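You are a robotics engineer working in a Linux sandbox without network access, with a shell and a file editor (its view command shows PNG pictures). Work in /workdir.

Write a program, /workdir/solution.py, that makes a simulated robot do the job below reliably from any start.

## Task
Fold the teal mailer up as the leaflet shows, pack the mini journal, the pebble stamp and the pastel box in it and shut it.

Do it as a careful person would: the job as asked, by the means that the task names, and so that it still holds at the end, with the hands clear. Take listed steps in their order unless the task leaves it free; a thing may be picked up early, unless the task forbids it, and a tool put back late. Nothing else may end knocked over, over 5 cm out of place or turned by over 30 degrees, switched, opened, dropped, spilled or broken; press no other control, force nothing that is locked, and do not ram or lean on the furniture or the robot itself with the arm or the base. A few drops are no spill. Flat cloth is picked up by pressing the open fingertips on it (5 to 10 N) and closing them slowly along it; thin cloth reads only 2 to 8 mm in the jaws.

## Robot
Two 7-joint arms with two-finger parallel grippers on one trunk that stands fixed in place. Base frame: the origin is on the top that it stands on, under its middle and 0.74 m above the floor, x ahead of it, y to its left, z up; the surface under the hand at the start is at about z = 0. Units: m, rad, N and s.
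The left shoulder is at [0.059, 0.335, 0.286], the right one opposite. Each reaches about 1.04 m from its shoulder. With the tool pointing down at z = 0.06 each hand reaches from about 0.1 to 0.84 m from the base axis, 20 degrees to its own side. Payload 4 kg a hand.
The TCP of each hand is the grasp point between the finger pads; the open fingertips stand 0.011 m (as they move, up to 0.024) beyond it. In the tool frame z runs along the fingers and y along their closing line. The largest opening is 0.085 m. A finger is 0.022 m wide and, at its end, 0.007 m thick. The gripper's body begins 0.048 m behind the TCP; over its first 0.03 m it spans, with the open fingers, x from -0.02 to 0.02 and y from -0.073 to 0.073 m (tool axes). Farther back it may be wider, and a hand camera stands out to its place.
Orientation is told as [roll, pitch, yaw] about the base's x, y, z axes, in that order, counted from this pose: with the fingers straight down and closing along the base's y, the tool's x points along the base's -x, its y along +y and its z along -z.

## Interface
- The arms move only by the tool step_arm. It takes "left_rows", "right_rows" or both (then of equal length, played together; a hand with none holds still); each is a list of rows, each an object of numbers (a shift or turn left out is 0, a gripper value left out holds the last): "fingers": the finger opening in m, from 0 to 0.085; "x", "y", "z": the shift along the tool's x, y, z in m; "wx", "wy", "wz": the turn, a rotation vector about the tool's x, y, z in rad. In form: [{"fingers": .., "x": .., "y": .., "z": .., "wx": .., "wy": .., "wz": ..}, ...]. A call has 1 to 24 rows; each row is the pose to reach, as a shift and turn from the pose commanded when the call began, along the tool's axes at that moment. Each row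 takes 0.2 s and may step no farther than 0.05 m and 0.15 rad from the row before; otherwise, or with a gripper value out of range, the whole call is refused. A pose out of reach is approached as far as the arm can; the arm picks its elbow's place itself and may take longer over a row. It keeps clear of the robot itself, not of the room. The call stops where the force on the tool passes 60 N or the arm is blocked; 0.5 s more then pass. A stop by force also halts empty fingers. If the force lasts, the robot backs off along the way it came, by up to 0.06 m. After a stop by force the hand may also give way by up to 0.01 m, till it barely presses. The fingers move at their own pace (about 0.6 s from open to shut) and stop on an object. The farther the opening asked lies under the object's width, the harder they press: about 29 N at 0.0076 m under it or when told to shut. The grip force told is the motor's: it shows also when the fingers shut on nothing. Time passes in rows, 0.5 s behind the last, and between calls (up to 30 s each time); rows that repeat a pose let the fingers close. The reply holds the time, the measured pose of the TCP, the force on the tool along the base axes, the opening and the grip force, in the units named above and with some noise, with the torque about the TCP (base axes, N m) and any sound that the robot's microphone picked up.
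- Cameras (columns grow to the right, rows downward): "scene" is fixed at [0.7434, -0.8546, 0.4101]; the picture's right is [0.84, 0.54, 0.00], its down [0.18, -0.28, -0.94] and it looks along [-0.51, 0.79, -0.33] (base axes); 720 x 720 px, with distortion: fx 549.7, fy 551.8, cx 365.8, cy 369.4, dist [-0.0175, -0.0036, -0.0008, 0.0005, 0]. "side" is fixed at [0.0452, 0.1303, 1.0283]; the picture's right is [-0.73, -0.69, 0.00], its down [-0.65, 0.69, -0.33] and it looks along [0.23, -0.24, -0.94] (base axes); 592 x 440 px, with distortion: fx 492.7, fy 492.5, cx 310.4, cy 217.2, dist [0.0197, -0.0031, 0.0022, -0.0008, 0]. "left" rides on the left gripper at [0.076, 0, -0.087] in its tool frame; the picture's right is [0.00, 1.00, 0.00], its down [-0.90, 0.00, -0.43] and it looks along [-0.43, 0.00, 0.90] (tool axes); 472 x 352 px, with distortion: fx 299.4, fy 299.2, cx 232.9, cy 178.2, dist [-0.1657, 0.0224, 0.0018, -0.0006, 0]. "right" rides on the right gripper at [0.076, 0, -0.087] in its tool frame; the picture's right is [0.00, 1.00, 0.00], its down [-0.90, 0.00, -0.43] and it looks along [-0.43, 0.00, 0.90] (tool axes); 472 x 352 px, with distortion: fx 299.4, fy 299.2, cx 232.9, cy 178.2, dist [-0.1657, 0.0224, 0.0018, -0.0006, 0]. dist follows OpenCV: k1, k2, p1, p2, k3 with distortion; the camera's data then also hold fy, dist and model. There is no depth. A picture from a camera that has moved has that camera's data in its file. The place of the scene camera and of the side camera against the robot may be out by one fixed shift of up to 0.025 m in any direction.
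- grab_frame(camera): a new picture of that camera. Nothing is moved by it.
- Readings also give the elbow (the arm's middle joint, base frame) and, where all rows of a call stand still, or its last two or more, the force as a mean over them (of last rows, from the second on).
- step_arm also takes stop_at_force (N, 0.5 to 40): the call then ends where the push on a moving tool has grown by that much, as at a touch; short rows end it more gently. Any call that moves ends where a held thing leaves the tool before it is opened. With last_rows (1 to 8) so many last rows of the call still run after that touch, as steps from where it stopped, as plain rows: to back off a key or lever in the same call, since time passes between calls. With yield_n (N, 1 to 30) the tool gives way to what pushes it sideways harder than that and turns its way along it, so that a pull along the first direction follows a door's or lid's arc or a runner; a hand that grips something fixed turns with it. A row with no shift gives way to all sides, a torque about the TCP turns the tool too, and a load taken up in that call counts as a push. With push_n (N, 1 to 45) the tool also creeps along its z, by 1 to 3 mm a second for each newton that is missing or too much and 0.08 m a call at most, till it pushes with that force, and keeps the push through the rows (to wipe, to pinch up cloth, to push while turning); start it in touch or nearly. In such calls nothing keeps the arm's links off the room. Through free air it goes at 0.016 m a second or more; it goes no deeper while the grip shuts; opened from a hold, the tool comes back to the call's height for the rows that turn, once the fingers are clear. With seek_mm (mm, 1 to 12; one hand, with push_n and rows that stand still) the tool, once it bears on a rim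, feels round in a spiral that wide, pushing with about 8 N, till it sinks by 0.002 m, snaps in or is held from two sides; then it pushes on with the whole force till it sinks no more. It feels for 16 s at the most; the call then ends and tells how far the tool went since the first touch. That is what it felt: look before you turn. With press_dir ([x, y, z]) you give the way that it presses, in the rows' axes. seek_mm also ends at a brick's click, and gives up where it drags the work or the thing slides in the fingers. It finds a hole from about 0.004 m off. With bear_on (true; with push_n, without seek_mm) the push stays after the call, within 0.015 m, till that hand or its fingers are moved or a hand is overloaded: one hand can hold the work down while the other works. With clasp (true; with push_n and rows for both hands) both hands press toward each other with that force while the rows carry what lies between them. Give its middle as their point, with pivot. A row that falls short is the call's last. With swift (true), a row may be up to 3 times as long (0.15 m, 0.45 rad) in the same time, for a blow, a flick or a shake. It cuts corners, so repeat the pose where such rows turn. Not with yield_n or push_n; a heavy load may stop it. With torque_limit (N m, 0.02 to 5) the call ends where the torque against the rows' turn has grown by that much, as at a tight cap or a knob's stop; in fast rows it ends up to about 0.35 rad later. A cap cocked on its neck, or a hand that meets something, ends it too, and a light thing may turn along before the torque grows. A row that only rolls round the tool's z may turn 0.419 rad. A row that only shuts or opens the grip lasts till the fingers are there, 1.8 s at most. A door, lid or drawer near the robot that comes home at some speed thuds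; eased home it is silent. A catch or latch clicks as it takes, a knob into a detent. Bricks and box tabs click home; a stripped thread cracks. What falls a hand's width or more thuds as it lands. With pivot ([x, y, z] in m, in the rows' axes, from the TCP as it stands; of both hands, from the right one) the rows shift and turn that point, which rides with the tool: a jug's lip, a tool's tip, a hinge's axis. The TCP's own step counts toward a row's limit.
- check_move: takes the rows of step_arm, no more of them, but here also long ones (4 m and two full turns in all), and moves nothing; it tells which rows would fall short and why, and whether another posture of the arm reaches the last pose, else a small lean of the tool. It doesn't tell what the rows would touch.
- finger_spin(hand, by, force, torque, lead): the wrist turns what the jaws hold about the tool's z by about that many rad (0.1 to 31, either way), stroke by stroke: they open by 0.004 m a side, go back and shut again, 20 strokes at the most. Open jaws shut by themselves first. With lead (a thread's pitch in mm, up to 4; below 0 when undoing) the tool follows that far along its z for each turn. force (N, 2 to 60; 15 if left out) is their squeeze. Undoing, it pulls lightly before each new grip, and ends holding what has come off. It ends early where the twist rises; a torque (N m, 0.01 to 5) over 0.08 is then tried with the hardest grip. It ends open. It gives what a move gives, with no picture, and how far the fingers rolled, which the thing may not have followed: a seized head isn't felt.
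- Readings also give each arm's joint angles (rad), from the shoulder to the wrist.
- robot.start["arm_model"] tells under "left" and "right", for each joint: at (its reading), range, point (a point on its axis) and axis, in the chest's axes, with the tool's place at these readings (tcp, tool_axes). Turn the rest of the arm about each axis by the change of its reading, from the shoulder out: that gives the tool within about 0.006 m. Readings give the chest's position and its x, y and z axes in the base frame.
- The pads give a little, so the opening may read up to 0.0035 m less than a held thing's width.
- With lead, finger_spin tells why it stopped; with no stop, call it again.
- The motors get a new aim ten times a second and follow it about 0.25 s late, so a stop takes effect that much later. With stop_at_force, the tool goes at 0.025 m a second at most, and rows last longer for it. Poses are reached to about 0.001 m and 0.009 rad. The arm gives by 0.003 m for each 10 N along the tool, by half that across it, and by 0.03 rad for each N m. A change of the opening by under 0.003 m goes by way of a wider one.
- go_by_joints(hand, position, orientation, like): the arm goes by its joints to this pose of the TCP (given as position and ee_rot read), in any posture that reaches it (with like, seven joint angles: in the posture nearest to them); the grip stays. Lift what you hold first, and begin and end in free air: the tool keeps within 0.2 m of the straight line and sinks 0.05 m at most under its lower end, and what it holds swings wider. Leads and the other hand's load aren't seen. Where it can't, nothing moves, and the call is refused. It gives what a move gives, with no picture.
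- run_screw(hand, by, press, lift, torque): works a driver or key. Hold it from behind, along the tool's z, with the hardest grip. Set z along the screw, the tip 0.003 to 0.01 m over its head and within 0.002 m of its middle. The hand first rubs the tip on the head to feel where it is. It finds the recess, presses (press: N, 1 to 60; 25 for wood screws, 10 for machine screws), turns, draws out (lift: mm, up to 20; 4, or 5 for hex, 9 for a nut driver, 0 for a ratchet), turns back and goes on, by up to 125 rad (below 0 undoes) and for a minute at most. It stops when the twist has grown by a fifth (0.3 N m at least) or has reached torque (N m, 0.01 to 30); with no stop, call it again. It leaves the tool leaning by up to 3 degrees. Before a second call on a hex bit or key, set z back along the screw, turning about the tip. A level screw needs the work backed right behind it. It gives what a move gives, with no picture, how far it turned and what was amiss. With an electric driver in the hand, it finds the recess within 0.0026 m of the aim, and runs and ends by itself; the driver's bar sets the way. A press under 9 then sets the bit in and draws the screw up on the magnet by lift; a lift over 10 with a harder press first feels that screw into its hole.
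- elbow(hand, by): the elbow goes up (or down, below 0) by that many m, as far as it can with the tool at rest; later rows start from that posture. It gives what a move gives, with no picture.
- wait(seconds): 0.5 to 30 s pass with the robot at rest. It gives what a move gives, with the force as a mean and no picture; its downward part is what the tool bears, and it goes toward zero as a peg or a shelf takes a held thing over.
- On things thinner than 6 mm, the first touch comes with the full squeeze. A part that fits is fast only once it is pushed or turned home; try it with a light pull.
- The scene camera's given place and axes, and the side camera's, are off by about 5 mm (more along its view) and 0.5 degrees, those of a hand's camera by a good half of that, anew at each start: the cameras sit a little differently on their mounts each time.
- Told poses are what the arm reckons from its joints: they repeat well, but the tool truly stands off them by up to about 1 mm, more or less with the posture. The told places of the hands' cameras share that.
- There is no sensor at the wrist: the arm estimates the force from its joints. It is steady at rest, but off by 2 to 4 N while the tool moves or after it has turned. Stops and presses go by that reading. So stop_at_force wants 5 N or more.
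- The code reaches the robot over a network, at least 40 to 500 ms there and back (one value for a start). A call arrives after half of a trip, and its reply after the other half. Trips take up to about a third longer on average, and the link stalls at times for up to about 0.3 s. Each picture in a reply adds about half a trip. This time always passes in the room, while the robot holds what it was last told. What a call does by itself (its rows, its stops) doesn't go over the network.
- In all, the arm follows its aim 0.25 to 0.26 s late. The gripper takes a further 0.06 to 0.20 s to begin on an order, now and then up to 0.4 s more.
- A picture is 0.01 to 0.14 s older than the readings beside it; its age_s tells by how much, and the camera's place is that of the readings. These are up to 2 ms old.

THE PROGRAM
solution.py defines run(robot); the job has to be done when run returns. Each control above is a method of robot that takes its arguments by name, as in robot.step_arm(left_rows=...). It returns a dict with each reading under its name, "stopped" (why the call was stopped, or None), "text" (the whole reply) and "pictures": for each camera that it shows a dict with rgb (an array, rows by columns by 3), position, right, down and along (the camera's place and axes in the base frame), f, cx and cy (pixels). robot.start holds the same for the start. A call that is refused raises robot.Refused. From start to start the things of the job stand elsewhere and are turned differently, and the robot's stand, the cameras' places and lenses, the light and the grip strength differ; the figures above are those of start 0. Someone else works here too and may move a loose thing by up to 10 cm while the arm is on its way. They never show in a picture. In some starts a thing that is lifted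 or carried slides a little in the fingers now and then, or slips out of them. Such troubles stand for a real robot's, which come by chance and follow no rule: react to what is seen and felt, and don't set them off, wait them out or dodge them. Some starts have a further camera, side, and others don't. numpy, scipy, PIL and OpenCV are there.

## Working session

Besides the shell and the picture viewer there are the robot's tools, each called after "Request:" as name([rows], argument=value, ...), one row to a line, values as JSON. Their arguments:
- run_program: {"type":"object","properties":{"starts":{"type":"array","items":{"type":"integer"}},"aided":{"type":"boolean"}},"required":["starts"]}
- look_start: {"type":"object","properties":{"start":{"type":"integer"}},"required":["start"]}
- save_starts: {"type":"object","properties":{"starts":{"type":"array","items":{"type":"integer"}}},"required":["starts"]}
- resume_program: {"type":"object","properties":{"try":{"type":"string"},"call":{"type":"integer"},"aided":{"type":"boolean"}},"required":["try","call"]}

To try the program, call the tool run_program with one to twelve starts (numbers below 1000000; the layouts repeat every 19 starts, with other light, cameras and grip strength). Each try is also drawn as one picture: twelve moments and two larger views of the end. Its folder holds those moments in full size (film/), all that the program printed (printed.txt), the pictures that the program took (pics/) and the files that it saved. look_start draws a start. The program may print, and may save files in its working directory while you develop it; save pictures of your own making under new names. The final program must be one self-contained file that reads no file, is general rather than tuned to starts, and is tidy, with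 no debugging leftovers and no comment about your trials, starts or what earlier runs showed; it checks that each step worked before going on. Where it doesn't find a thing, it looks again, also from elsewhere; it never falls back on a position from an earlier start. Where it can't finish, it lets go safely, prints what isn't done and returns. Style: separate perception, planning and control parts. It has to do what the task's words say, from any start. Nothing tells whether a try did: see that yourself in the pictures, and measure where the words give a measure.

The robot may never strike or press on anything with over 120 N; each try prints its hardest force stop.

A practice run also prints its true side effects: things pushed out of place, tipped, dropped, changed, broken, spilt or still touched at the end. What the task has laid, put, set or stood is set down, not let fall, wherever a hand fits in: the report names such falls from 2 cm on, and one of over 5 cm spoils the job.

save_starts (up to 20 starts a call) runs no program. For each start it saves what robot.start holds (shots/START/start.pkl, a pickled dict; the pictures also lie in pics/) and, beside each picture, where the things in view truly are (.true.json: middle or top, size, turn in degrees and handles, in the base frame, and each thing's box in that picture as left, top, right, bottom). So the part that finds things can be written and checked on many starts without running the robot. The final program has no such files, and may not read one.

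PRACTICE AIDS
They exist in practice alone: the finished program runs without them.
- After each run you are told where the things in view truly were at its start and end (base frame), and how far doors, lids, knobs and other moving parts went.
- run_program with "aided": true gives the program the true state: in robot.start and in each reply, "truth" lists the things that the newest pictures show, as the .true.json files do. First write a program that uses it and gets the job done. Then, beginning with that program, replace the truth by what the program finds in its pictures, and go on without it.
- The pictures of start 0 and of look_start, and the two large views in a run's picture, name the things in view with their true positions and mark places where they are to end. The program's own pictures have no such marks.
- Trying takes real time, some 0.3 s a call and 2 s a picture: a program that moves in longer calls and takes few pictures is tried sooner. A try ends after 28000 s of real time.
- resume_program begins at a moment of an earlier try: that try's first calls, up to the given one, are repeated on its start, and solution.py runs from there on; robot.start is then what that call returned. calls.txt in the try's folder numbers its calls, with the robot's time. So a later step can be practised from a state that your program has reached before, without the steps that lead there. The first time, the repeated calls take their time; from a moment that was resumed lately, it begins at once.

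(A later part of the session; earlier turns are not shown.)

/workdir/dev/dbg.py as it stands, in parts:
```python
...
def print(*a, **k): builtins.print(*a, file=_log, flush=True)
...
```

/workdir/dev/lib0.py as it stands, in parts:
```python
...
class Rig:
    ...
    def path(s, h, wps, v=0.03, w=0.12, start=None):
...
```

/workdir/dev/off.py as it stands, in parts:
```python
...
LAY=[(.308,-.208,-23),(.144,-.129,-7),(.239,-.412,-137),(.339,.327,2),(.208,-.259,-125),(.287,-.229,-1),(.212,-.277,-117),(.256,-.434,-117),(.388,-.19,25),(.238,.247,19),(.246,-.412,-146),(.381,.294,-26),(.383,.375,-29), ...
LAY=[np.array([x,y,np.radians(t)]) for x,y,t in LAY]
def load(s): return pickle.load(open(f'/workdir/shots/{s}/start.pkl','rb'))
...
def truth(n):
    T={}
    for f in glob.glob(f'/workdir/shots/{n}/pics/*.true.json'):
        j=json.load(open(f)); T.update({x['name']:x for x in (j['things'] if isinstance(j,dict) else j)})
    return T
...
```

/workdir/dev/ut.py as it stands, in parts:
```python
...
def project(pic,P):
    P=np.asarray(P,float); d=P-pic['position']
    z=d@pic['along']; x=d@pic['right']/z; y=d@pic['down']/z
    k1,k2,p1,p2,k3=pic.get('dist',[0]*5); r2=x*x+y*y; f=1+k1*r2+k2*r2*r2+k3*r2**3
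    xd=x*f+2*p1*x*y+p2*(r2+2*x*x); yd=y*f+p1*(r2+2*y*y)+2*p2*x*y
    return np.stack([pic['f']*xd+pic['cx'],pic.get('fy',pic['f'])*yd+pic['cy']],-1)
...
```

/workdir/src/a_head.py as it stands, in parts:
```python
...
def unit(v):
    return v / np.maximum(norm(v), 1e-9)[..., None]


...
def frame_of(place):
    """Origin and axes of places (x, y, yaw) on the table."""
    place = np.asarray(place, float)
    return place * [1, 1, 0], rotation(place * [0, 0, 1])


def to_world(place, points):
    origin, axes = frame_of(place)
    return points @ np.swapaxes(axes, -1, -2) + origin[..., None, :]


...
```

```bash
cd /workdir && for f in dev/dbg.py dev/x0.py dev/x1.py dev/off.py dev/fake.py dev/ut.py dev/mont.py dev/mk dev/lg tmp/p2.py; do echo "### $f"; cat $f; done
```

```text
### dev/dbg.py

# ---- dev only
import builtins, os, time, pickle, traceback
_log = open('log.txt', 'w'); T0 = time.time()
def print(*a, **k): builtins.print(*a, file=_log, flush=True)
np.set_printoptions(suppress=True, precision=3, linewidth=200)
def start_no():
    m = re.search(r'start(\d+)', os.getcwd()); return int(m.group(1)) if m else -1
def short(n): return {'lid':'lid','tuck flap':'tuck','front wall':'front','back wall':'back'}.get(n) or ''.join(w[0] for w in n.split())
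def extra(text): return [l[:170] for l in text.split('\n') if not l.startswith(('left_', 'right_', 'chest', 'time')) and 'allow' not in l and 'stops so far' not in l and l.strip()]
class Truth:
    def __init__(s, rig):
        s.rig = rig; s.folds = {}; s.place = None; s.things = {}; s.old = {}; s.n = 0; s.oldp = np.zeros(3); s.tilt = 0; s.take(rig.robot.start)
    def take(s, r):
        t = r.get('truth')
        if not t: return
        T = {x['name']: x for x in (t['things'] if isinstance(t, dict) else t)}; s.things.update(T)
        for k, x in T.items():
            if 'now' in x and k.startswith('teal mailer '): s.folds[k[12:]] = x['now']
        if 'teal mailer' not in T: return
        m = T['teal mailer']; s.tilt = m.get('tilt'); A = []; Bp = []
        for k, q in {'front wall': .0565, 'back wall': -.0565, 'right outer wall': .0982j, 'left outer wall': -.0982j}.items():
            x = T.get('teal mailer ' + k)
            if x: A.append(q); Bp.append(complex(*x['pivot'][:2]))
        if m['size'][2] < .005: A.append(0); Bp.append(complex(*m['centre'][:2]))
        if len(A) < 2: return
        A = np.array(A); Bp = np.array(Bp); th = np.angle(((Bp - Bp.mean()) * (A - A.mean()).conj()).sum()); c = Bp.mean() - A.mean() * np.exp(1j * th)
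        s.place = np.array([c.real, c.imag, th])
    def look(s, cams=('side', 'scene'), tag=''):
        for c in cams:
            try: r = s.rig.robot.grab_frame(camera=c)
            except s.rig.robot.Refused: continue
            s.take(r); p = r['pictures'][c]
            d = np.append(s.place[:2], .06) - p['position']; z = d @ p['along']; u = (p['cx'] + p['f'] * (d @ p['right']) / z, p['cy'] + p['f'] * (d @ p['down']) / z); w = int(p['f'] * .46 / z)
            im = cv2.resize(cv2.getRectSubPix(np.ascontiguousarray(p['rgb']), (w, w), tuple(map(float, u))), (360, 360), interpolation=cv2.INTER_CUBIC)
            cv2.imwrite('%s%03d_%s.jpg' % (c[:2], s.n, tag), im[:, :, ::-1])
        s.n += 1
    def points(s): return to_world(s.place, card_points(s.folds))
    def news(s):
        ch = {k: v for k, v in s.folds.items() if abs(v - s.old.get(k, 0)) > 1.4}; s.old.update(ch); out = ' '.join('%s=%.0f' % (short(k), v) for k, v in ch.items())
        if np.abs((s.place - s.oldp) * [1, 1, .1]).max() > .0015: s.oldp = s.place; out += ' BOX %.0f %.0f %.1f' % (*s.place[:2] * 1000, np.degrees(s.place[2]))
        return out + (' tilt%s' % s.tilt if s.tilt else '')
class Counter:
    def __init__(s, robot): s.r = robot; s.n = 0; s.start = dict(robot.start); s.start.setdefault('pictures', {}); s.start.setdefault('arm_model', ARM_MODEL); s.Refused = robot.Refused
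    def __getattr__(s, k):
        def f(**a):
            out = getattr(s.r, k)(**a); s.n += 1; return out
        return f
def status(rig, T, hand, tag):
    R = frame_of(T.place)[1]
    print(' %-5s' % tag, 'n%d t%.0f' % (rig.robot.n, rig.reading['time']), 'give', (R.T @ rig.give(hand) * 1000).round().astype(int), 'F', (R.T @ rig.reading[hand + '_force']).round().astype(int), 'w%.0f' % (rig.opening(hand) * 1000), T.news(), *extra(rig.heard.replace('time:', '\ntime:'))); rig.heard = ''
def marked(rig, T, hand, keys):
    part = []
    for k in keys:
        part.append(k)
        if k.mark or k is keys[-1]:
            rig.play(hand, part); part = []; T.look(tag=k.mark or 'end'); status(rig, T, hand, k.mark or 'end')
class FakeRoom:
    def __init__(s, place): s.o, s.R = frame_of(place)
    def clearance(s, b):
        q = (b - s.o) @ s.R; d = np.maximum(np.abs(q - [-.49, 0, 0]) - [.08, .23, .26], 0)
        return np.minimum(norm(d), q[..., 0] + .6).astype(np.float32)
ARM_MODEL = {'left': {'at': [-0.09407, 0.5962, -0.7456, 1.44443, 0.41068, 1.25856, 2.45446], 'range': [[-3.05433, 3.05433], [-2.19911, 2.19911], [-3.05433, 3.05433], [0.03491, 2.53073], [-3.05433, 3.05433], [-2.04204, 2.04204], [-3.05433, 3.05433]], 'point': [[0.06, 0.33, -0.1283], [0.0595, 0.3354, 0.0], [0.1765, 0.3528, 0.1741], [0.291, 0.3589, 0.3506], [0.4409, 0.2274, 0.2895], [0.5185, 0.163, 0.2572], [0.5186, 0.1625, 0.0897]], 'axis': [[0.0, 0.0, -1.0], [-0.094, 0.9956, 0.0], [0.559, 0.0528, 0.8275], [0.4899, 0.7842, -0.3809], [0.7341, -0.6067, -0.305], [0.6369, 0.7709, -0.0007], [0.0014, -0.002, -1.0]], 'slides': [False, False, False, False, False, False, False], 'tcp': [0.5188, 0.1623, -0.0523], 'tool_axes': [[-1.0, 0.0033, -0.0014], [0.0033, 1.0, -0.002], [0.0014, -0.002, -1.0]]}, 'right': {'at':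 [-0.22148, 0.30229, -0.80983, 1.59418, 0.22305, 1.33989, 2.52514], 'range': [[-3.05433, 3.05433], [-2.19911, 2.19911], [-3.05433, 3.05433], [0.03491, 2.53073], [-3.05433, 3.05433], [-2.04204, 2.04204], [-3.05433, 3.05433]], 'point': [[0.06, -0.33, -0.1283], [0.0588, -0.3352, 0.0], [0.1185, -0.3552, 0.2009], [0.1763, -0.3637, 0.4031], [0.3385, -0.2411, 0.357], [0.4225, -0.1812, 0.3329], [0.4226, -0.1809, 0.1655]], 'axis': [[0.0, 0.0, 1.0], [0.2196, 0.9756, 0.0], [-0.2904, 0.0654, -0.9547], [-0.523, 0.8246, 0.2156], [-0.7943, -0.5633, 0.2276], [-0.5784, 0.8157, 0.0002], [-0.0009, -0.0009, 1.0]], 'slides': [False, False, False, False, False, False, False], 'tcp': [0.4227, -0.1808, 0.0234], 'tool_axes': [[-1.0, -0.0003, -0.0009], [-0.0003, 1.0, 0.0009], [0.0009, 0.0009, -1.0]]}}
### dev/x0.py
def setup(robot):
    rig = Rig(Counter(robot)); T = Truth(rig); T.look(tag='start'); P = Planner(rig.arms, FakeRoom(T.place)); H = Hands(rig, P, T)
    for h in HANDS: rig.play(h, [replace(rig.aim[h], opening=0, tcp=rig.aim[h].tcp - (.09 * rig.aim[h].tool[:, 2] if rig.aim[h].tcp[2] < .05 else 0))])
    H.source = None
    return rig, T, P, H
def do_step(rig, T, P, H, step):
    t = time.time(); margin, hm, wm = P.pairings(step, T.place[None], 99)[0]
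    print(step.name, 'margin %.0f' % (margin * 1000), wm and wm.hand)
    if margin < -.005: return
    H.let_go(); t0 = rig.reading['time']; n0 = rig.robot.n
    H.bring({hm.hand: hm.joints, wm.hand: wm.joints})
    print('  transit %.0fs %d calls, real %.0f, joint err' % (rig.reading['time'] - t0, rig.robot.n - n0, time.time() - t), np.abs(rig.joints(hm.hand) - hm.joints).max().round(2), np.abs(rig.joints(wm.hand) - wm.joints).max().round(2))
    T.look(('side',), 'pre')
    H.holding = replace(hm, keys=[k.placed(T.place) for k in hm.keys]); rig.play(hm.hand, H.holding.keys)
    marked(rig, T, wm.hand, [k.placed(T.place) for k in wm.keys] + [replace(wm.keys[-1], opening=0).placed(T.place)])
### dev/x1.py
def run(robot):
    rig, T, P, H = setup(robot)
    try:
        S = folding_steps()
        for step in S[18:]:
            for v in step.strokes:
                for k in v: k.mark = k.mark if k.mark == 'over' else None
        for step in S[17:] + [shutting_step()]:
            do_step(rig, T, P, H, step)
        H.let_go()
        for i in range(2): rig.note(rig.robot.wait(seconds=10)); T.look(); status(rig, T, 'left', 'wait')
    except Exception: print(traceback.format_exc()[-300:])
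    H.let_go()
### dev/off.py
"""offline helpers"""
import pickle,glob,time,sys
for f in sorted(glob.glob('/workdir/src/[a-z]_*.py')): exec(compile(open(f).read(),f,'exec'))
np.set_printoptions(suppress=True,precision=3,linewidth=200)
LAY=[(.308,-.208,-23),(.144,-.129,-7),(.239,-.412,-137),(.339,.327,2),(.208,-.259,-125),(.287,-.229,-1),(.212,-.277,-117),(.256,-.434,-117),(.388,-.19,25),(.238,.247,19),(.246,-.412,-146),(.381,.294,-26),(.383,.375,-29),(.272,-.194,-27),(.456,.138,-41),(.383,.242,-28),(.269,-.389,-121),(.345,-.194,-5),(.254,-.146,29)]
LAY=[np.array([x,y,np.radians(t)]) for x,y,t in LAY]
def load(s): return pickle.load(open(f'/workdir/shots/{s}/start.pkl','rb'))
S0=load(0); ARMS={h:Arm(S0['arm_model'][h],np.array(S0['chest position'])) for h in HANDS}
class FakeRoom:
    def __init__(s,place): s.o,s.R=frame_of(place)
    def clearance(s,b):
        q=(b-s.o)@s.R; d=np.maximum(np.abs(q-[-.49,0,0])-[.08,.23,.26],0)
        return np.minimum(norm(d),q[...,0]+.6).astype(np.float32)
exec(open('/workdir/dev/fake.py').read())
import json
def truth(n):
    T={}
    for f in glob.glob(f'/workdir/shots/{n}/pics/*.true.json'):
        j=json.load(open(f)); T.update({x['name']:x for x in (j['things'] if isinstance(j,dict) else j)})
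    return T
class TrueRoom:
    def __init__(s,n):
        T=truth(n); s.o,s.R=frame_of(LAY[n]); st=T['pebble stamp']
        s.board=np.array([*st['centre'][:2],np.radians(st['yaw']+5)]); s.board[:2]=to_world(s.board,np.array([[0,.01,0]]))[0,:2]
        s.leaf=np.array([*T['leaflet']['centre'][:2],np.radians(T['leaflet']['yaw'])]) if 'leaflet' in T else np.r_[to_world(LAY[n],np.array([[-.48,0,0]]))[0,:2],LAY[n][2]+np.pi/2]
    def clearance(s,b):
        def box(pl,h): o,R=frame_of(pl); return norm(np.maximum(np.abs((b-o)@R)-h,0))
        return np.min([box(s.board,[.05,.15,.025]),box(s.leaf,[.21,.09,.1]),box(s.leaf,[.21,.03,.265]),((b-s.o)@s.R)[...,0]+.62],0).astype(np.float32)
    def bears(s,p): q=(p-s.o)@s.R; return (q[...,0]<.15)&(q[...,0]>-.6)&(q[...,1]<.6)
### dev/fake.py
"""kinematic stand-in for the robot (optionally with the local physics)"""
import copy
class FakeRobot:
    class Refused(Exception): pass
    def __init__(s, n, world=None):
        s.start = st = load(n); s.w = world; s.t = 0; s.log = []
        s.arms = {h: Arm(st['arm_model'][h], np.array(st['chest position'])) for h in HANDS}
        s.q = {h: np.array(st[h + '_joint angles']) for h in HANDS}; s.cmd = {h: s.arms[h].forward(s.q[h])[:2] for h in HANDS}; s.g = {h: .085 for h in HANDS}; s.watch = None
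        if s.w:
            for h in HANDS: s.w.jump(h, *s.cmd[h])
    def reply(s, stopped=None, text=''):
        r = {'stopped': stopped, 'text': text, 'time': s.t, 'pictures': {}}
        if s.w and s.w.sounds: r['text'] += ' sound: click'; s.w.sounds = []
        for h in HANDS:
            p, R = s.w.pose(h) if s.w else s.cmd[h]
            r[h + '_position'] = p; r[h + '_ee_rot'] = Rotation.from_matrix(R @ TOOL_AT_REST).as_euler('xyz'); r[h + '_joint angles'] = s.q[h]
            r[h + '_gripper_width'] = s.w.width(h) if s.w else s.g[h]; r[h + '_force'] = s.w.force(h) if s.w else np.zeros(3)
        return r
    def pause(s, t):
        s.t += t
        if s.w: s.w.wait(t)
    def step_arm(s, left_rows=None, right_rows=None, stop_at_force=None):
        both = {h: r for h, r in (('left', left_rows), ('right', right_rows)) if r}; base = dict(s.cmd); n = len(list(both.values())[0]); assert 1 <= n <= 24
        for h, rows in both.items():
            v = np.array([[0] * 6] + [[r.get(k, 0) for k in ('x', 'y', 'z', 'wx', 'wy', 'wz')] for r in rows]); Rr = Rotation.from_rotvec(v[:, 3:])
            if norm(np.diff(v[:, :3], axis=0)).max() > .05 or (Rr[:-1].inv() * Rr[1:]).magnitude().max() > .15: raise s.Refused('row too long')
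        for i in range(n):
            T = {}
            for h, rows in both.items():
                r = rows[i]; p, R = base[h]; p = p + R @ [r.get(k, 0) for k in 'xyz']; R = R @ rotation([r.get('w' + k, 0) for k in 'xyz'])
                q = s.arms[h].track(s.q[h], p, R)
                if q is None: return s.reply(None, 'row %d out of reach' % (i + 1))
                s.q[h] = q; s.cmd[h] = (p, R); s.g[h] = r.get('fingers', s.g[h]); T[h] = (p, R, s.g[h])
            s.t += .2
            if s.w: s.w.row(T)
            if s.watch: s.watch(s, 'row')
        s.pause(.8); return s.reply()
    def go_by_joints(s, hand, position, orientation, like):
        q = s.arms[hand].track(like, np.array(position), Rotation.from_euler('xyz', orientation).as_matrix() @ TOOL_AT_REST)
        if q is None: raise s.Refused('cannot')
        for x in np.linspace(s.q[hand], q, int(4 + 6 * np.abs(q - s.q[hand]).max()))[1:]:
            s.q[hand] = x; s.cmd[hand] = s.arms[hand].forward(x)[:2]; s.t += .3
            if s.w: s.w.row({hand: (*s.cmd[hand], None)})
            if s.watch: s.watch(s, 'swing')
        s.pause(.8); return s.reply()
    def wait(s, seconds): s.pause(seconds + .3); return s.reply()
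### dev/ut.py
import numpy as np, cv2, pickle
def project(pic,P):
    P=np.asarray(P,float); d=P-pic['position']
    z=d@pic['along']; x=d@pic['right']/z; y=d@pic['down']/z
    k1,k2,p1,p2,k3=pic.get('dist',[0]*5); r2=x*x+y*y; f=1+k1*r2+k2*r2*r2+k3*r2**3
    xd=x*f+2*p1*x*y+p2*(r2+2*x*x); yd=y*f+p1*(r2+2*y*y)+2*p2*x*y
    return np.stack([pic['f']*xd+pic['cx'],pic.get('fy',pic['f'])*yd+pic['cy']],-1)
def ortho(pic,o,ex,ey,xr,yr,res,grid=None):
    xs=np.arange(xr[0],xr[1],res); ys=np.arange(yr[0],yr[1],res)
    P=np.asarray(o)+xs[None,:,None]*np.asarray(ex)+ys[:,None,None]*np.asarray(ey)
    uv=project(pic,P).astype(np.float32)
    im=cv2.remap(pic['rgb'],uv[...,0],uv[...,1],cv2.INTER_CUBIC)
    if grid:
        ov=im.copy()
        for x in np.arange(np.ceil(xr[0]/grid),xr[1]/grid)*grid:
            u=int(round((x-xr[0])/res)); cv2.line(ov,(u,0),(u,im.shape[0]),(255,0,0),1)
        for y in np.arange(np.ceil(yr[0]/grid),yr[1]/grid)*grid:
            u=int(round((y-yr[0])/res)); cv2.line(ov,(0,u),(im.shape[1],u),(255,0,0),1)
        im=cv2.addWeighted(im,.75,ov,.25,0)
        for x in np.arange(np.ceil(xr[0]/grid/2),xr[1]/grid/2)*grid*2:
            cv2.putText(im,'%d'%round(x*1000),(int((x-xr[0])/res),10),0,.35,(255,0,0))
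        for y in np.arange(np.ceil(yr[0]/grid/2),yr[1]/grid/2)*grid*2:
            cv2.putText(im,'%d'%round(y*1000),(0,int((y-yr[0])/res)),0,.35,(255,0,0))
    return im
### dev/mont.py
import sys,glob,pickle,numpy as np
from PIL import Image, ImageDraw
# usage: mont.py out cols scale files...
out,cols,sc=sys.argv[1],int(sys.argv[2]),float(sys.argv[3]); ims=[]
for f in sys.argv[4:]:
    im=Image.fromarray(pickle.load(open(f,'rb'))['pic']['rgb']) if f.endswith('pkl') else Image.open(f).convert('RGB')
    im=im.resize((int(im.width*sc),int(im.height*sc)),Image.LANCZOS); ImageDraw.Draw(im).text((3,3),f[-28:],fill=(255,0,0)); ims.append(im)
W=max(i.width for i in ims);H=max(i.height for i in ims)
M=Image.new('RGB',(W*cols,H*((len(ims)+cols-1)//cols)))
for i,im in enumerate(ims): M.paste(im,(W*(i%cols),H*(i//cols)))
M.save(out)
### dev/mk
#!/bin/bash
cd /workdir; cat src/[a-g]_*.py dev/dbg.py "$@" > solution.py; python3 -c "import ast;ast.parse(open('solution.py').read())"
### dev/lg
#!/bin/bash
cd /workdir; date +%T; for d in $(ls -d runs/* | tail -${1:-1}); do echo "== $d"; cat $d/log.txt | tr -s ' '; done
### tmp/p2.py
exec(open('/workdir/dev/off.py').read())
for n in map(int,sys.argv[1:]):
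    t=time.time(); P=Planner(ARMS,TrueRoom(n)); place=LAY[n]; folds={}; steps=folding_steps()+[shutting_step()]; out=[]
    if P.rate(steps[0],folds,place[None],99)[0][0]<.008: steps[:2]=steps[1::-1]; out.append('tuck first')
    for i,st in enumerate(steps):
        m=P.rate(st,folds,place[None],99)[0][0]
        if m<.008:
            G=P.good_places(steps[i:],folds,place)
            for j,g in enumerate(G[:3]+G[3::8]):
                r=P.slide(folds,place,g)
                if r: break
            else: out.append('STUCK %s (%d places)'%(st.name,len(G))); break
            out.append('[#%d %d legs d=%.2f to %.2f %.2f %d]'%(j,len(r[1]),norm((g-place)[:2]),*g[:2],np.degrees(g[2]))); place=g; m=P.rate(st,folds,place[None],99)[0][0]
        out.append('%d'%(m*1000)); folds|=st.leaves
    print(n,' '.join(out),'%.0fs'%(time.time()-t),flush=True)
```

```bash
cd /workdir && ls shots/0 shots/0/pics runs; python3 dev/mont.py tmp/m.png 4 0.62 shots/{0,2,14}/pics/000_{scene,side,left,right}.png
```

```text
runs:
002_start0
003_start0
004_start0
004_start19
004_start38
005_start0
006_start0
007_start0
008_start0
009_start0
009_start9
010_start0
011_start0
012_start17
013_start17
014_start17
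015_start14
015_start17
016_start14
016_start17
017_start14
018_start14
019_start14
020_start14

shots/0:
pics
start.pkl

shots/0/pics:
000_left.json
000_left.png
000_left.true.json
000_right.json
000_right.png
000_right.true.json
000_scene.json
000_scene.png
000_scene.true.json
000_side.json
000_side.png
000_side.true.json
```

View /workdir/tmp/m.png

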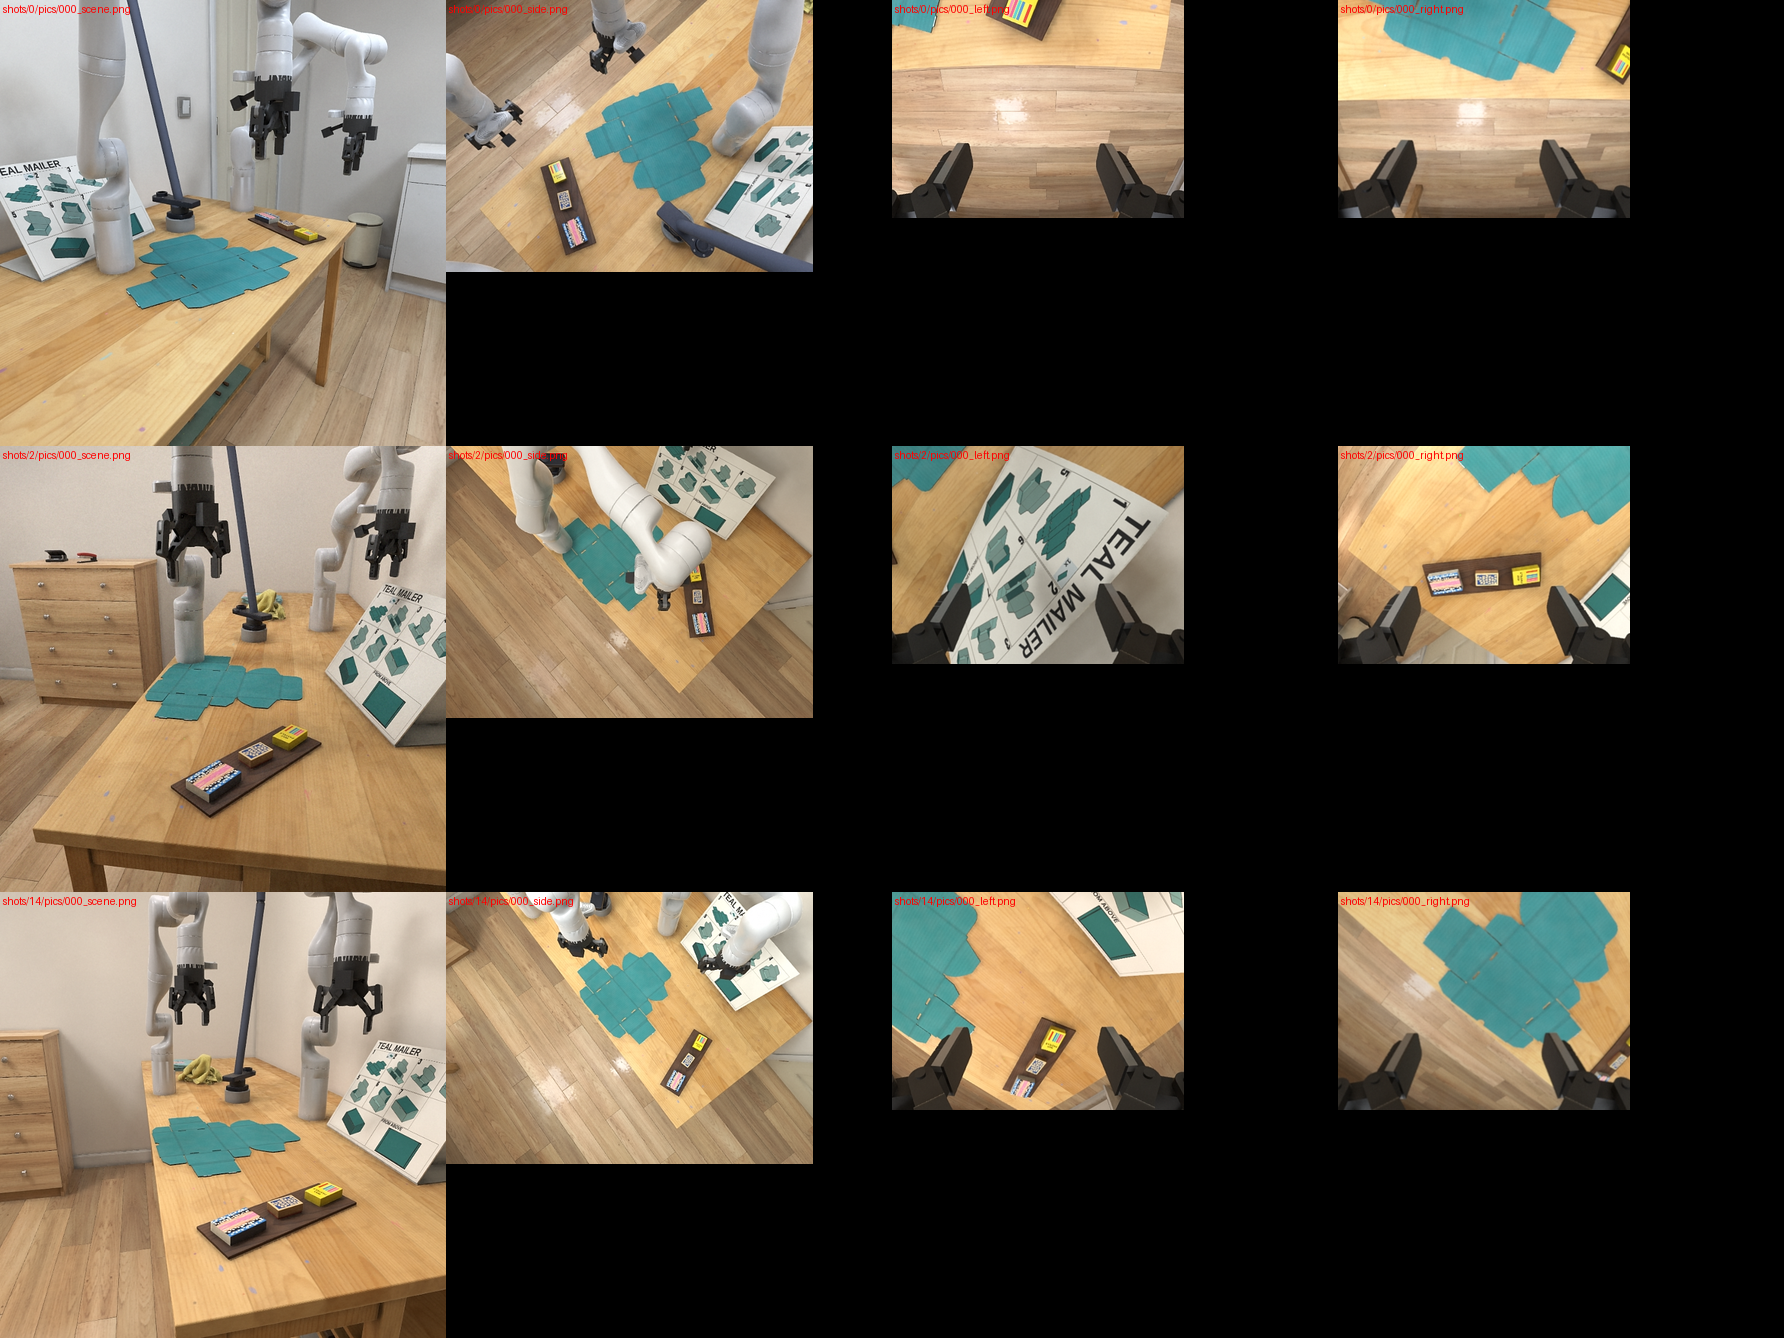

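```bash
cd /workdir && ls tmp | tr '\n' ' '; ls runs/020_start14 runs/020_start14/pics | head -80 | tr '\n' ' '; cat runs/020_start14/pics/$(ls runs/020_start14/pics | grep json | head -1); python3 dev/mont.py tmp/m.png 4 0.62 $(ls runs/020_start14/pics/*.png | sed -n '1,2p;7,10p;21,22p')
```

```text
a.png f1.py f2.py f3.py f4.py f5.py g.png leaf.png m.png m2.png o1 o2 p1.py p2.py roll.py s1.py s2.py s3.py s4.py s5.py s6.py s7.py sc.png scene0.png scene1.png side0.png side1.png sides.png ta.py tab.py runs/020_start14: calls.txt film film.png log.txt pics printed.txt sc000_start.jpg sc002_c.jpg sc003_d.jpg sc004_e.jpg sc005_g.jpg sc006_over.jpg sc007_end.jpg sc009_over.jpg sc010_end.jpg sc012_over.jpg sc013_end.jpg sc015_L-15.jpg sc016_L40.jpg sc017_L52.jpg sc018_L57.jpg sc019_L61.jpg sc020_L66.jpg sc021_L71.jpg sc022_down.jpg sc023_press.jpg sc024_end.jpg sc025_.jpg sc026_.jpg si000_start.jpg si001_pre.jpg si002_c.jpg si003_d.jpg si004_e.jpg si005_g.jpg si006_over.jpg si007_end.jpg si008_pre.jpg si009_over.jpg si010_end.jpg si011_pre.jpg si012_over.jpg si013_end.jpg si014_pre.jpg si015_L-15.jpg si016_L40.jpg si017_L52.jpg si018_L57.jpg si019_L61.jpg si020_L66.jpg si021_L71.jpg si022_down.jpg si023_press.jpg si024_end.jpg si025_.jpg si026_.jpg solution.py  runs/020_start14/pics: 297_scene.json 297_scene.png 298_side.json 298_side.png 299_scene.json 299_scene.png 306_side.json 306_side.png 309_side.json 309_side.png 310_scene.json 310_scene.png 312_side.json 312_side.png 313_scene.json 313_scene.png 315_side.json 315_side.png 316_scene.json 316_scene.png {"position": [1.2469, 0.7321, 0.3724], "right": [-0.5169, 0.8561, 0.0], "down": [0.2596, 0.1567, -0.9529], "along": [-0.8158, -0.4925, -0.3032], "f": 610.4, "cx": 365.8, "cy": 369.4, "fy": 612.7, "dist": [-0.0175, -0.0036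, -0.0008, 0.0005, 0], "model": "radial", "age_s": 0.035}
```

View /workdir/tmp/m.png

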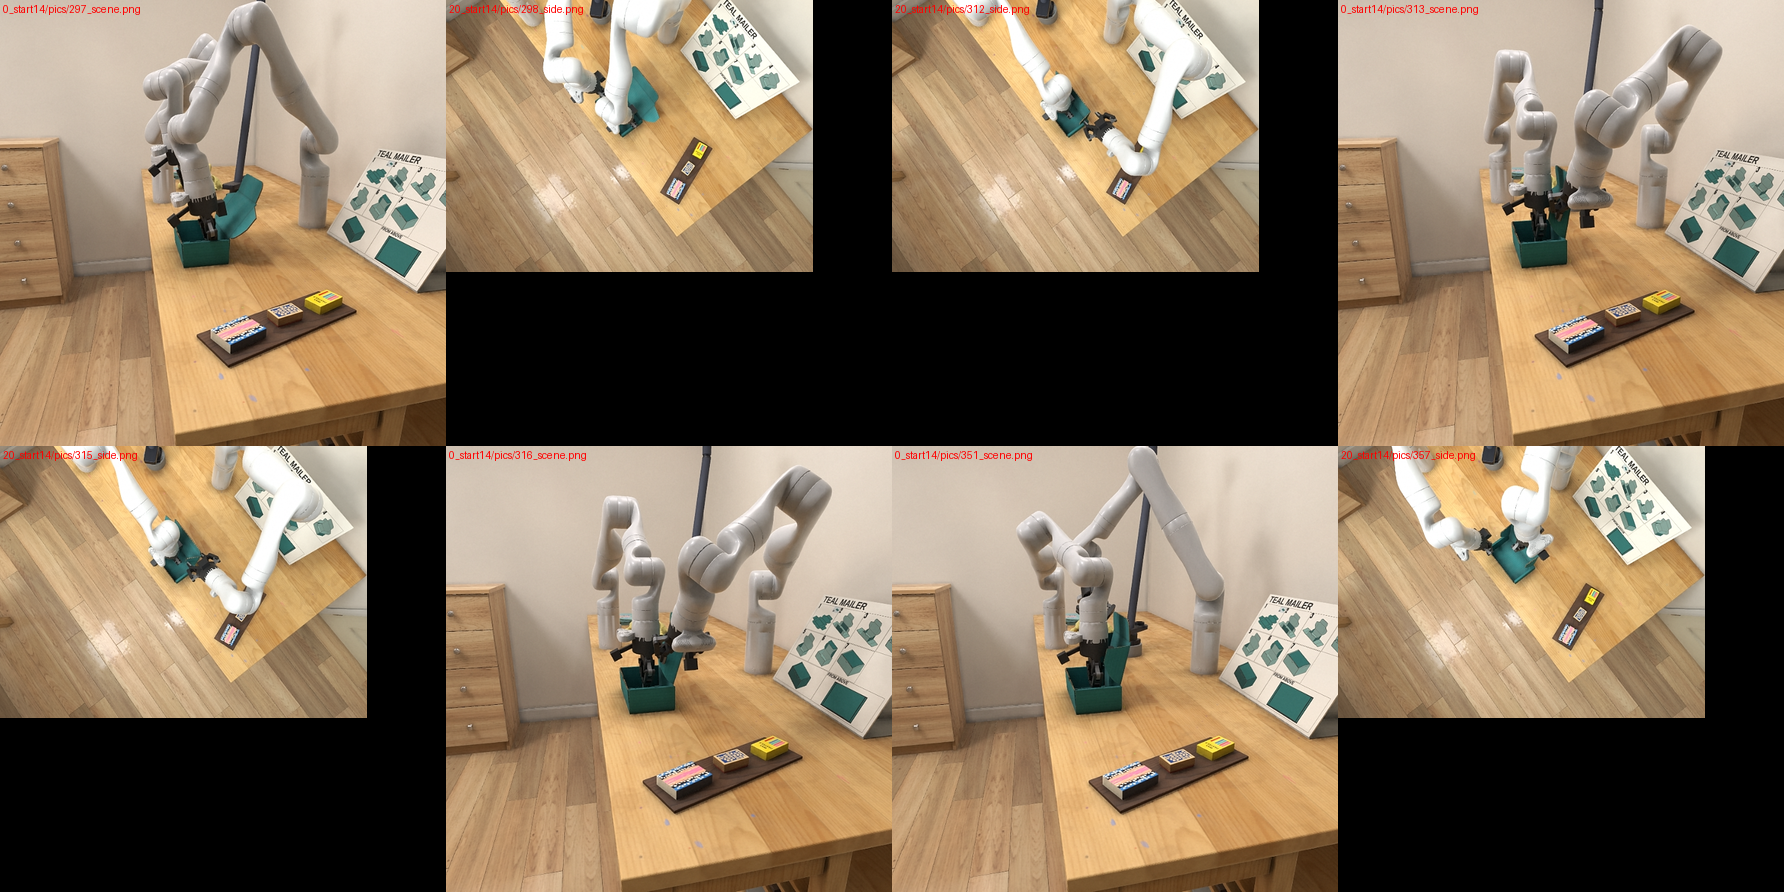

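View /workdir/tmp/leaf.png

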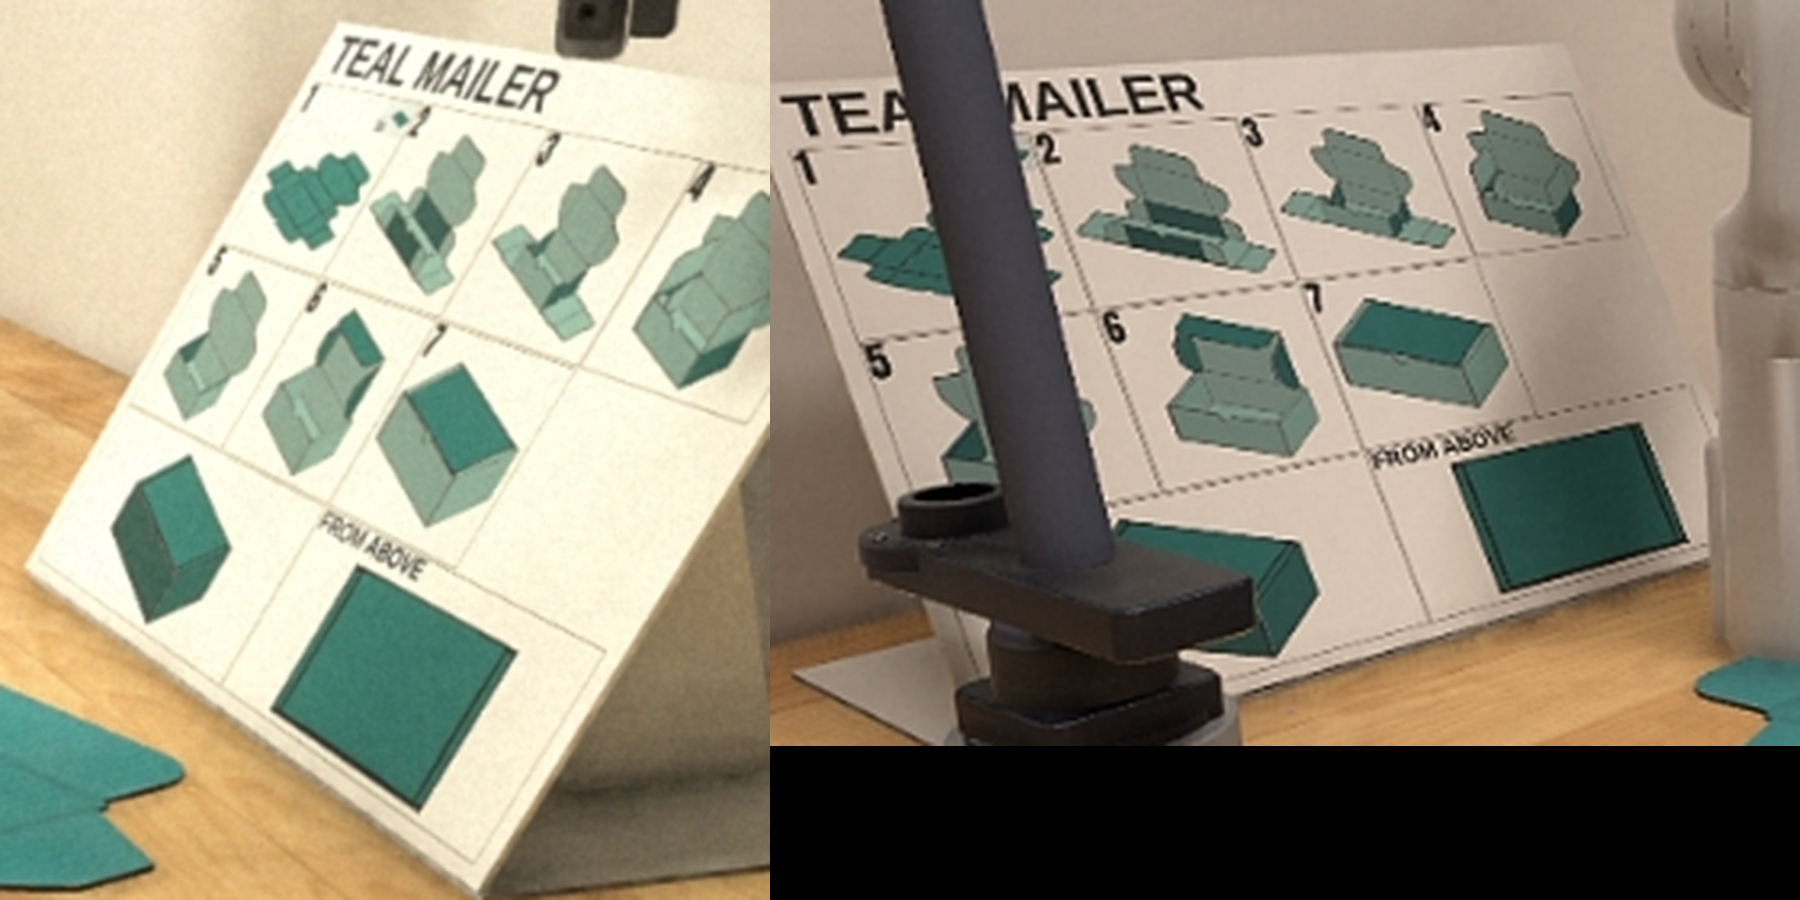

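```bash
cd /workdir && cat > tmp/c1.py <<'E'
exec(open('/workdir/dev/off.py').read())
sys.path.insert(0,'/workdir/dev'); import ut
print({k:v for k,v in truth(14)['teal mailer'].items()}); print(truth(14)['leaflet']); print(truth(14)['pebble stamp']); print([k for n in range(19) for k in truth(n) if not k.startswith('teal') and k not in('leaflet','pebble stamp','mini journal','pastel box')][:10])
for n in range(0,19,2):
    st=load(n); out=[]
    for c in ('scene','side','left','right'):
        p=st['pictures'][c]; im=cv2.GaussianBlur(p['rgb'],(0,0),1).astype(float)+4
        def col(pts):
            W=to_world(LAY[n],np.array(pts,float)); uv=ut.project(p,W).round().astype(int); ok=(uv>0).all(1)&(uv[:,0]<im.shape[1])&(uv[:,1]<im.shape[0])&(unit(W-p['position'])@p['along']>.7)
            if ok.sum()<3: return '     -      '
            v=np.median(im[uv[ok,1],uv[ok,0]],0); return '%3d %4.0f %3.0f'%(v[1],100*np.log(v[0]/v[1]),100*np.log(v[1]/v[2]))
        out.append(col([(x,y,0) for x in(-.2,-.1,0,.08) for y in(-.06,0,.06)])+' /'+col([(x,y,0) for x in(-.25,-.2,-.15,-.1) for y in(-.22,-.19,.19,.22)]))
    T=truth(n); lf=T.get('leaflet')
    print('%2d'%n,' | '.join(out), lf and (((np.array(lf['centre'])-frame_of(LAY[n])[0])@frame_of(LAY[n])[1])[:2], round((lf['yaw']-np.degrees(LAY[n][2]))%180)))
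E
python3 tmp/c1.py
```

```text
{'name': 'teal mailer', 'centre': [0.456, 0.138, 0.002], 'size': [0.196, 0.113, 0.003], 'yaw': 48.0, 'tilt': 0, 'foot_top_z': [0.0, 0.003], 'box': [-30, 84, 72, 214]}
{'name': 'leaflet', 'centre': [0.213, 0.62, 0.133], 'size': [0.42, 0.193, 0.265], 'yaw': 44.0, 'tilt': 0, 'foot_top_z': [0.0, 0.265], 'box': [225, -30, 494, 143]}
{'name': 'pebble stamp', 'centre': [0.687, 0.502, 0.016], 'size': [0.036, 0.056, 0.019], 'yaw': -120.0, 'tilt': 0, 'foot_top_z': [0.006, 0.025], 'box': [216, 261, 249, 294]}
['narrow walnut board', 'narrow walnut board', 'narrow walnut board', 'narrow walnut board', 'narrow walnut board', 'narrow walnut board', 'narrow walnut board', 'narrow walnut board', 'narrow walnut board', 'narrow walnut board']
 0 141  -70  -7 /159   20  29 | 145  -70  -6 /169   21  33 |      -       /     -       | 170  -67  -3 /     -       None
 2 141  -60   0 /142   25  42 | 142  -62   4 /220    2   4 |      -       /     -       | 174  -61   2 /174   27  49 (array([-0.501,  0.048]), 105)
 4 119  -68   0 /159   22  40 | 112  -69  -4 /152   23  38 | 126  -76  -4 /166   18  39 |      -       /167   23  39 (array([-0.421,  0.02 ]), 82)
 6 148  -57   8 /188   23  45 | 149  -65   6 /187   24  45 |      -       /177   22  41 |      -       /     -       (array([-0.434,  0.058]), 71)
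 8 151  -64   2 /167   29  44 | 163  -70  -1 /184   23  39 |      -       /     -       | 175  -70  -3 /213   10  31 None
10 155  -69  -3 /162   25  40 | 164  -73 -11 /183   17  29 | 133  -70  -5 /146   23  36 | 159  -70  -4 /167   26  45 None
12 178  -63   3 /179   12  45 | 161  -68   4 /171   12  48 | 187  -58   6 /157   -4  -5 | 165  -65   4 /     -       None
14 149  -62   2 /162   29  46 | 165  -67   1 /179   25  46 | 159  -61   3 /185   27  43 | 151  -69   0 /170   25  47 (array([-0.5  ,  0.204]), 85)
16 123  -71  -4 /129   20  35 | 155  -79  -8 /142   16  32 | 171  -64   0 /174   26  44 | 156  -69  -3 /164   21  42 None
18 137  -56   6 /146   38  43 | 152  -70  -1 /175   22  37 | 193  -64  -2 /     -       |      -       /     -       None
```

```bash
cd /workdir && grep -rhoi '.\{60\}inside.\{200\}' shots/14 shots/0 start0 runs/020_start14/printed.txt runs/020_start14/pics --include=*.json --include=*.txt | head -3; cat > tmp/c2.py <<'E'
exec(open('/workdir/dev/off.py').read())
rows=[]
for n in map(int,sys.argv[1:]):
    st=load(n); row=[]
    for c in ('scene','side'):
        p=st['pictures'][c]; im=cv2.GaussianBlur(p['rgb'],(0,0),1).astype(float)+4; a=np.log(im[...,0]/im[...,1]); b=np.log(im[...,1]/im[...,2])
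        m=cv2.applyColorMap(np.clip(b*255/.6,0,255).astype(np.uint8),cv2.COLORMAP_JET)
        row+=[cv2.resize(x,(int(x.shape[1]*300/x.shape[0]),300),interpolation=cv2.INTER_AREA) for x in (p['rgb'][...,::-1],m)]
    rows.append(np.hstack(row))
cv2.imwrite('/workdir/tmp/m.png',np.vstack(rows))
E
python3 tmp/c2.py 1 6 12 18
```

```text
0.024], "box": [356, 288, 386, 323]}, {"name": "teal mailer inside", "top": [0.453, 0.141, 0.003], "size": [0.152, 0.086], "yaw": 48.0}, {"name": "pebble stamp", "centre": [0.687, 0.502, 0.016], "size": [0.036, 0.056, 0.019], "yaw": -120.0, "tilt": 0, "foot_top_z": 
0.024], "box": [340, 509, 430, 571]}, {"name": "teal mailer inside", "top": [0.453, 0.141, 0.003], "size": [0.152, 0.086], "yaw": 48.0}, {"name": "pebble stamp", "centre": [0.687, 0.502, 0.016], "size": [0.036, 0.056, 0.019], "yaw": -120.0, "tilt": 0, "foot_top_z": 
0.024], "box": [413, 288, 441, 308]}, {"name": "teal mailer inside", "top": [0.453, 0.141, 0.003], "size": [0.152, 0.086], "yaw": 48.0}, {"name": "pebble stamp", "centre": [0.687, 0.502, 0.016], "size": [0.036, 0.056, 0.019], "yaw": -120.0, "tilt": 0, "foot_top_z": 
```

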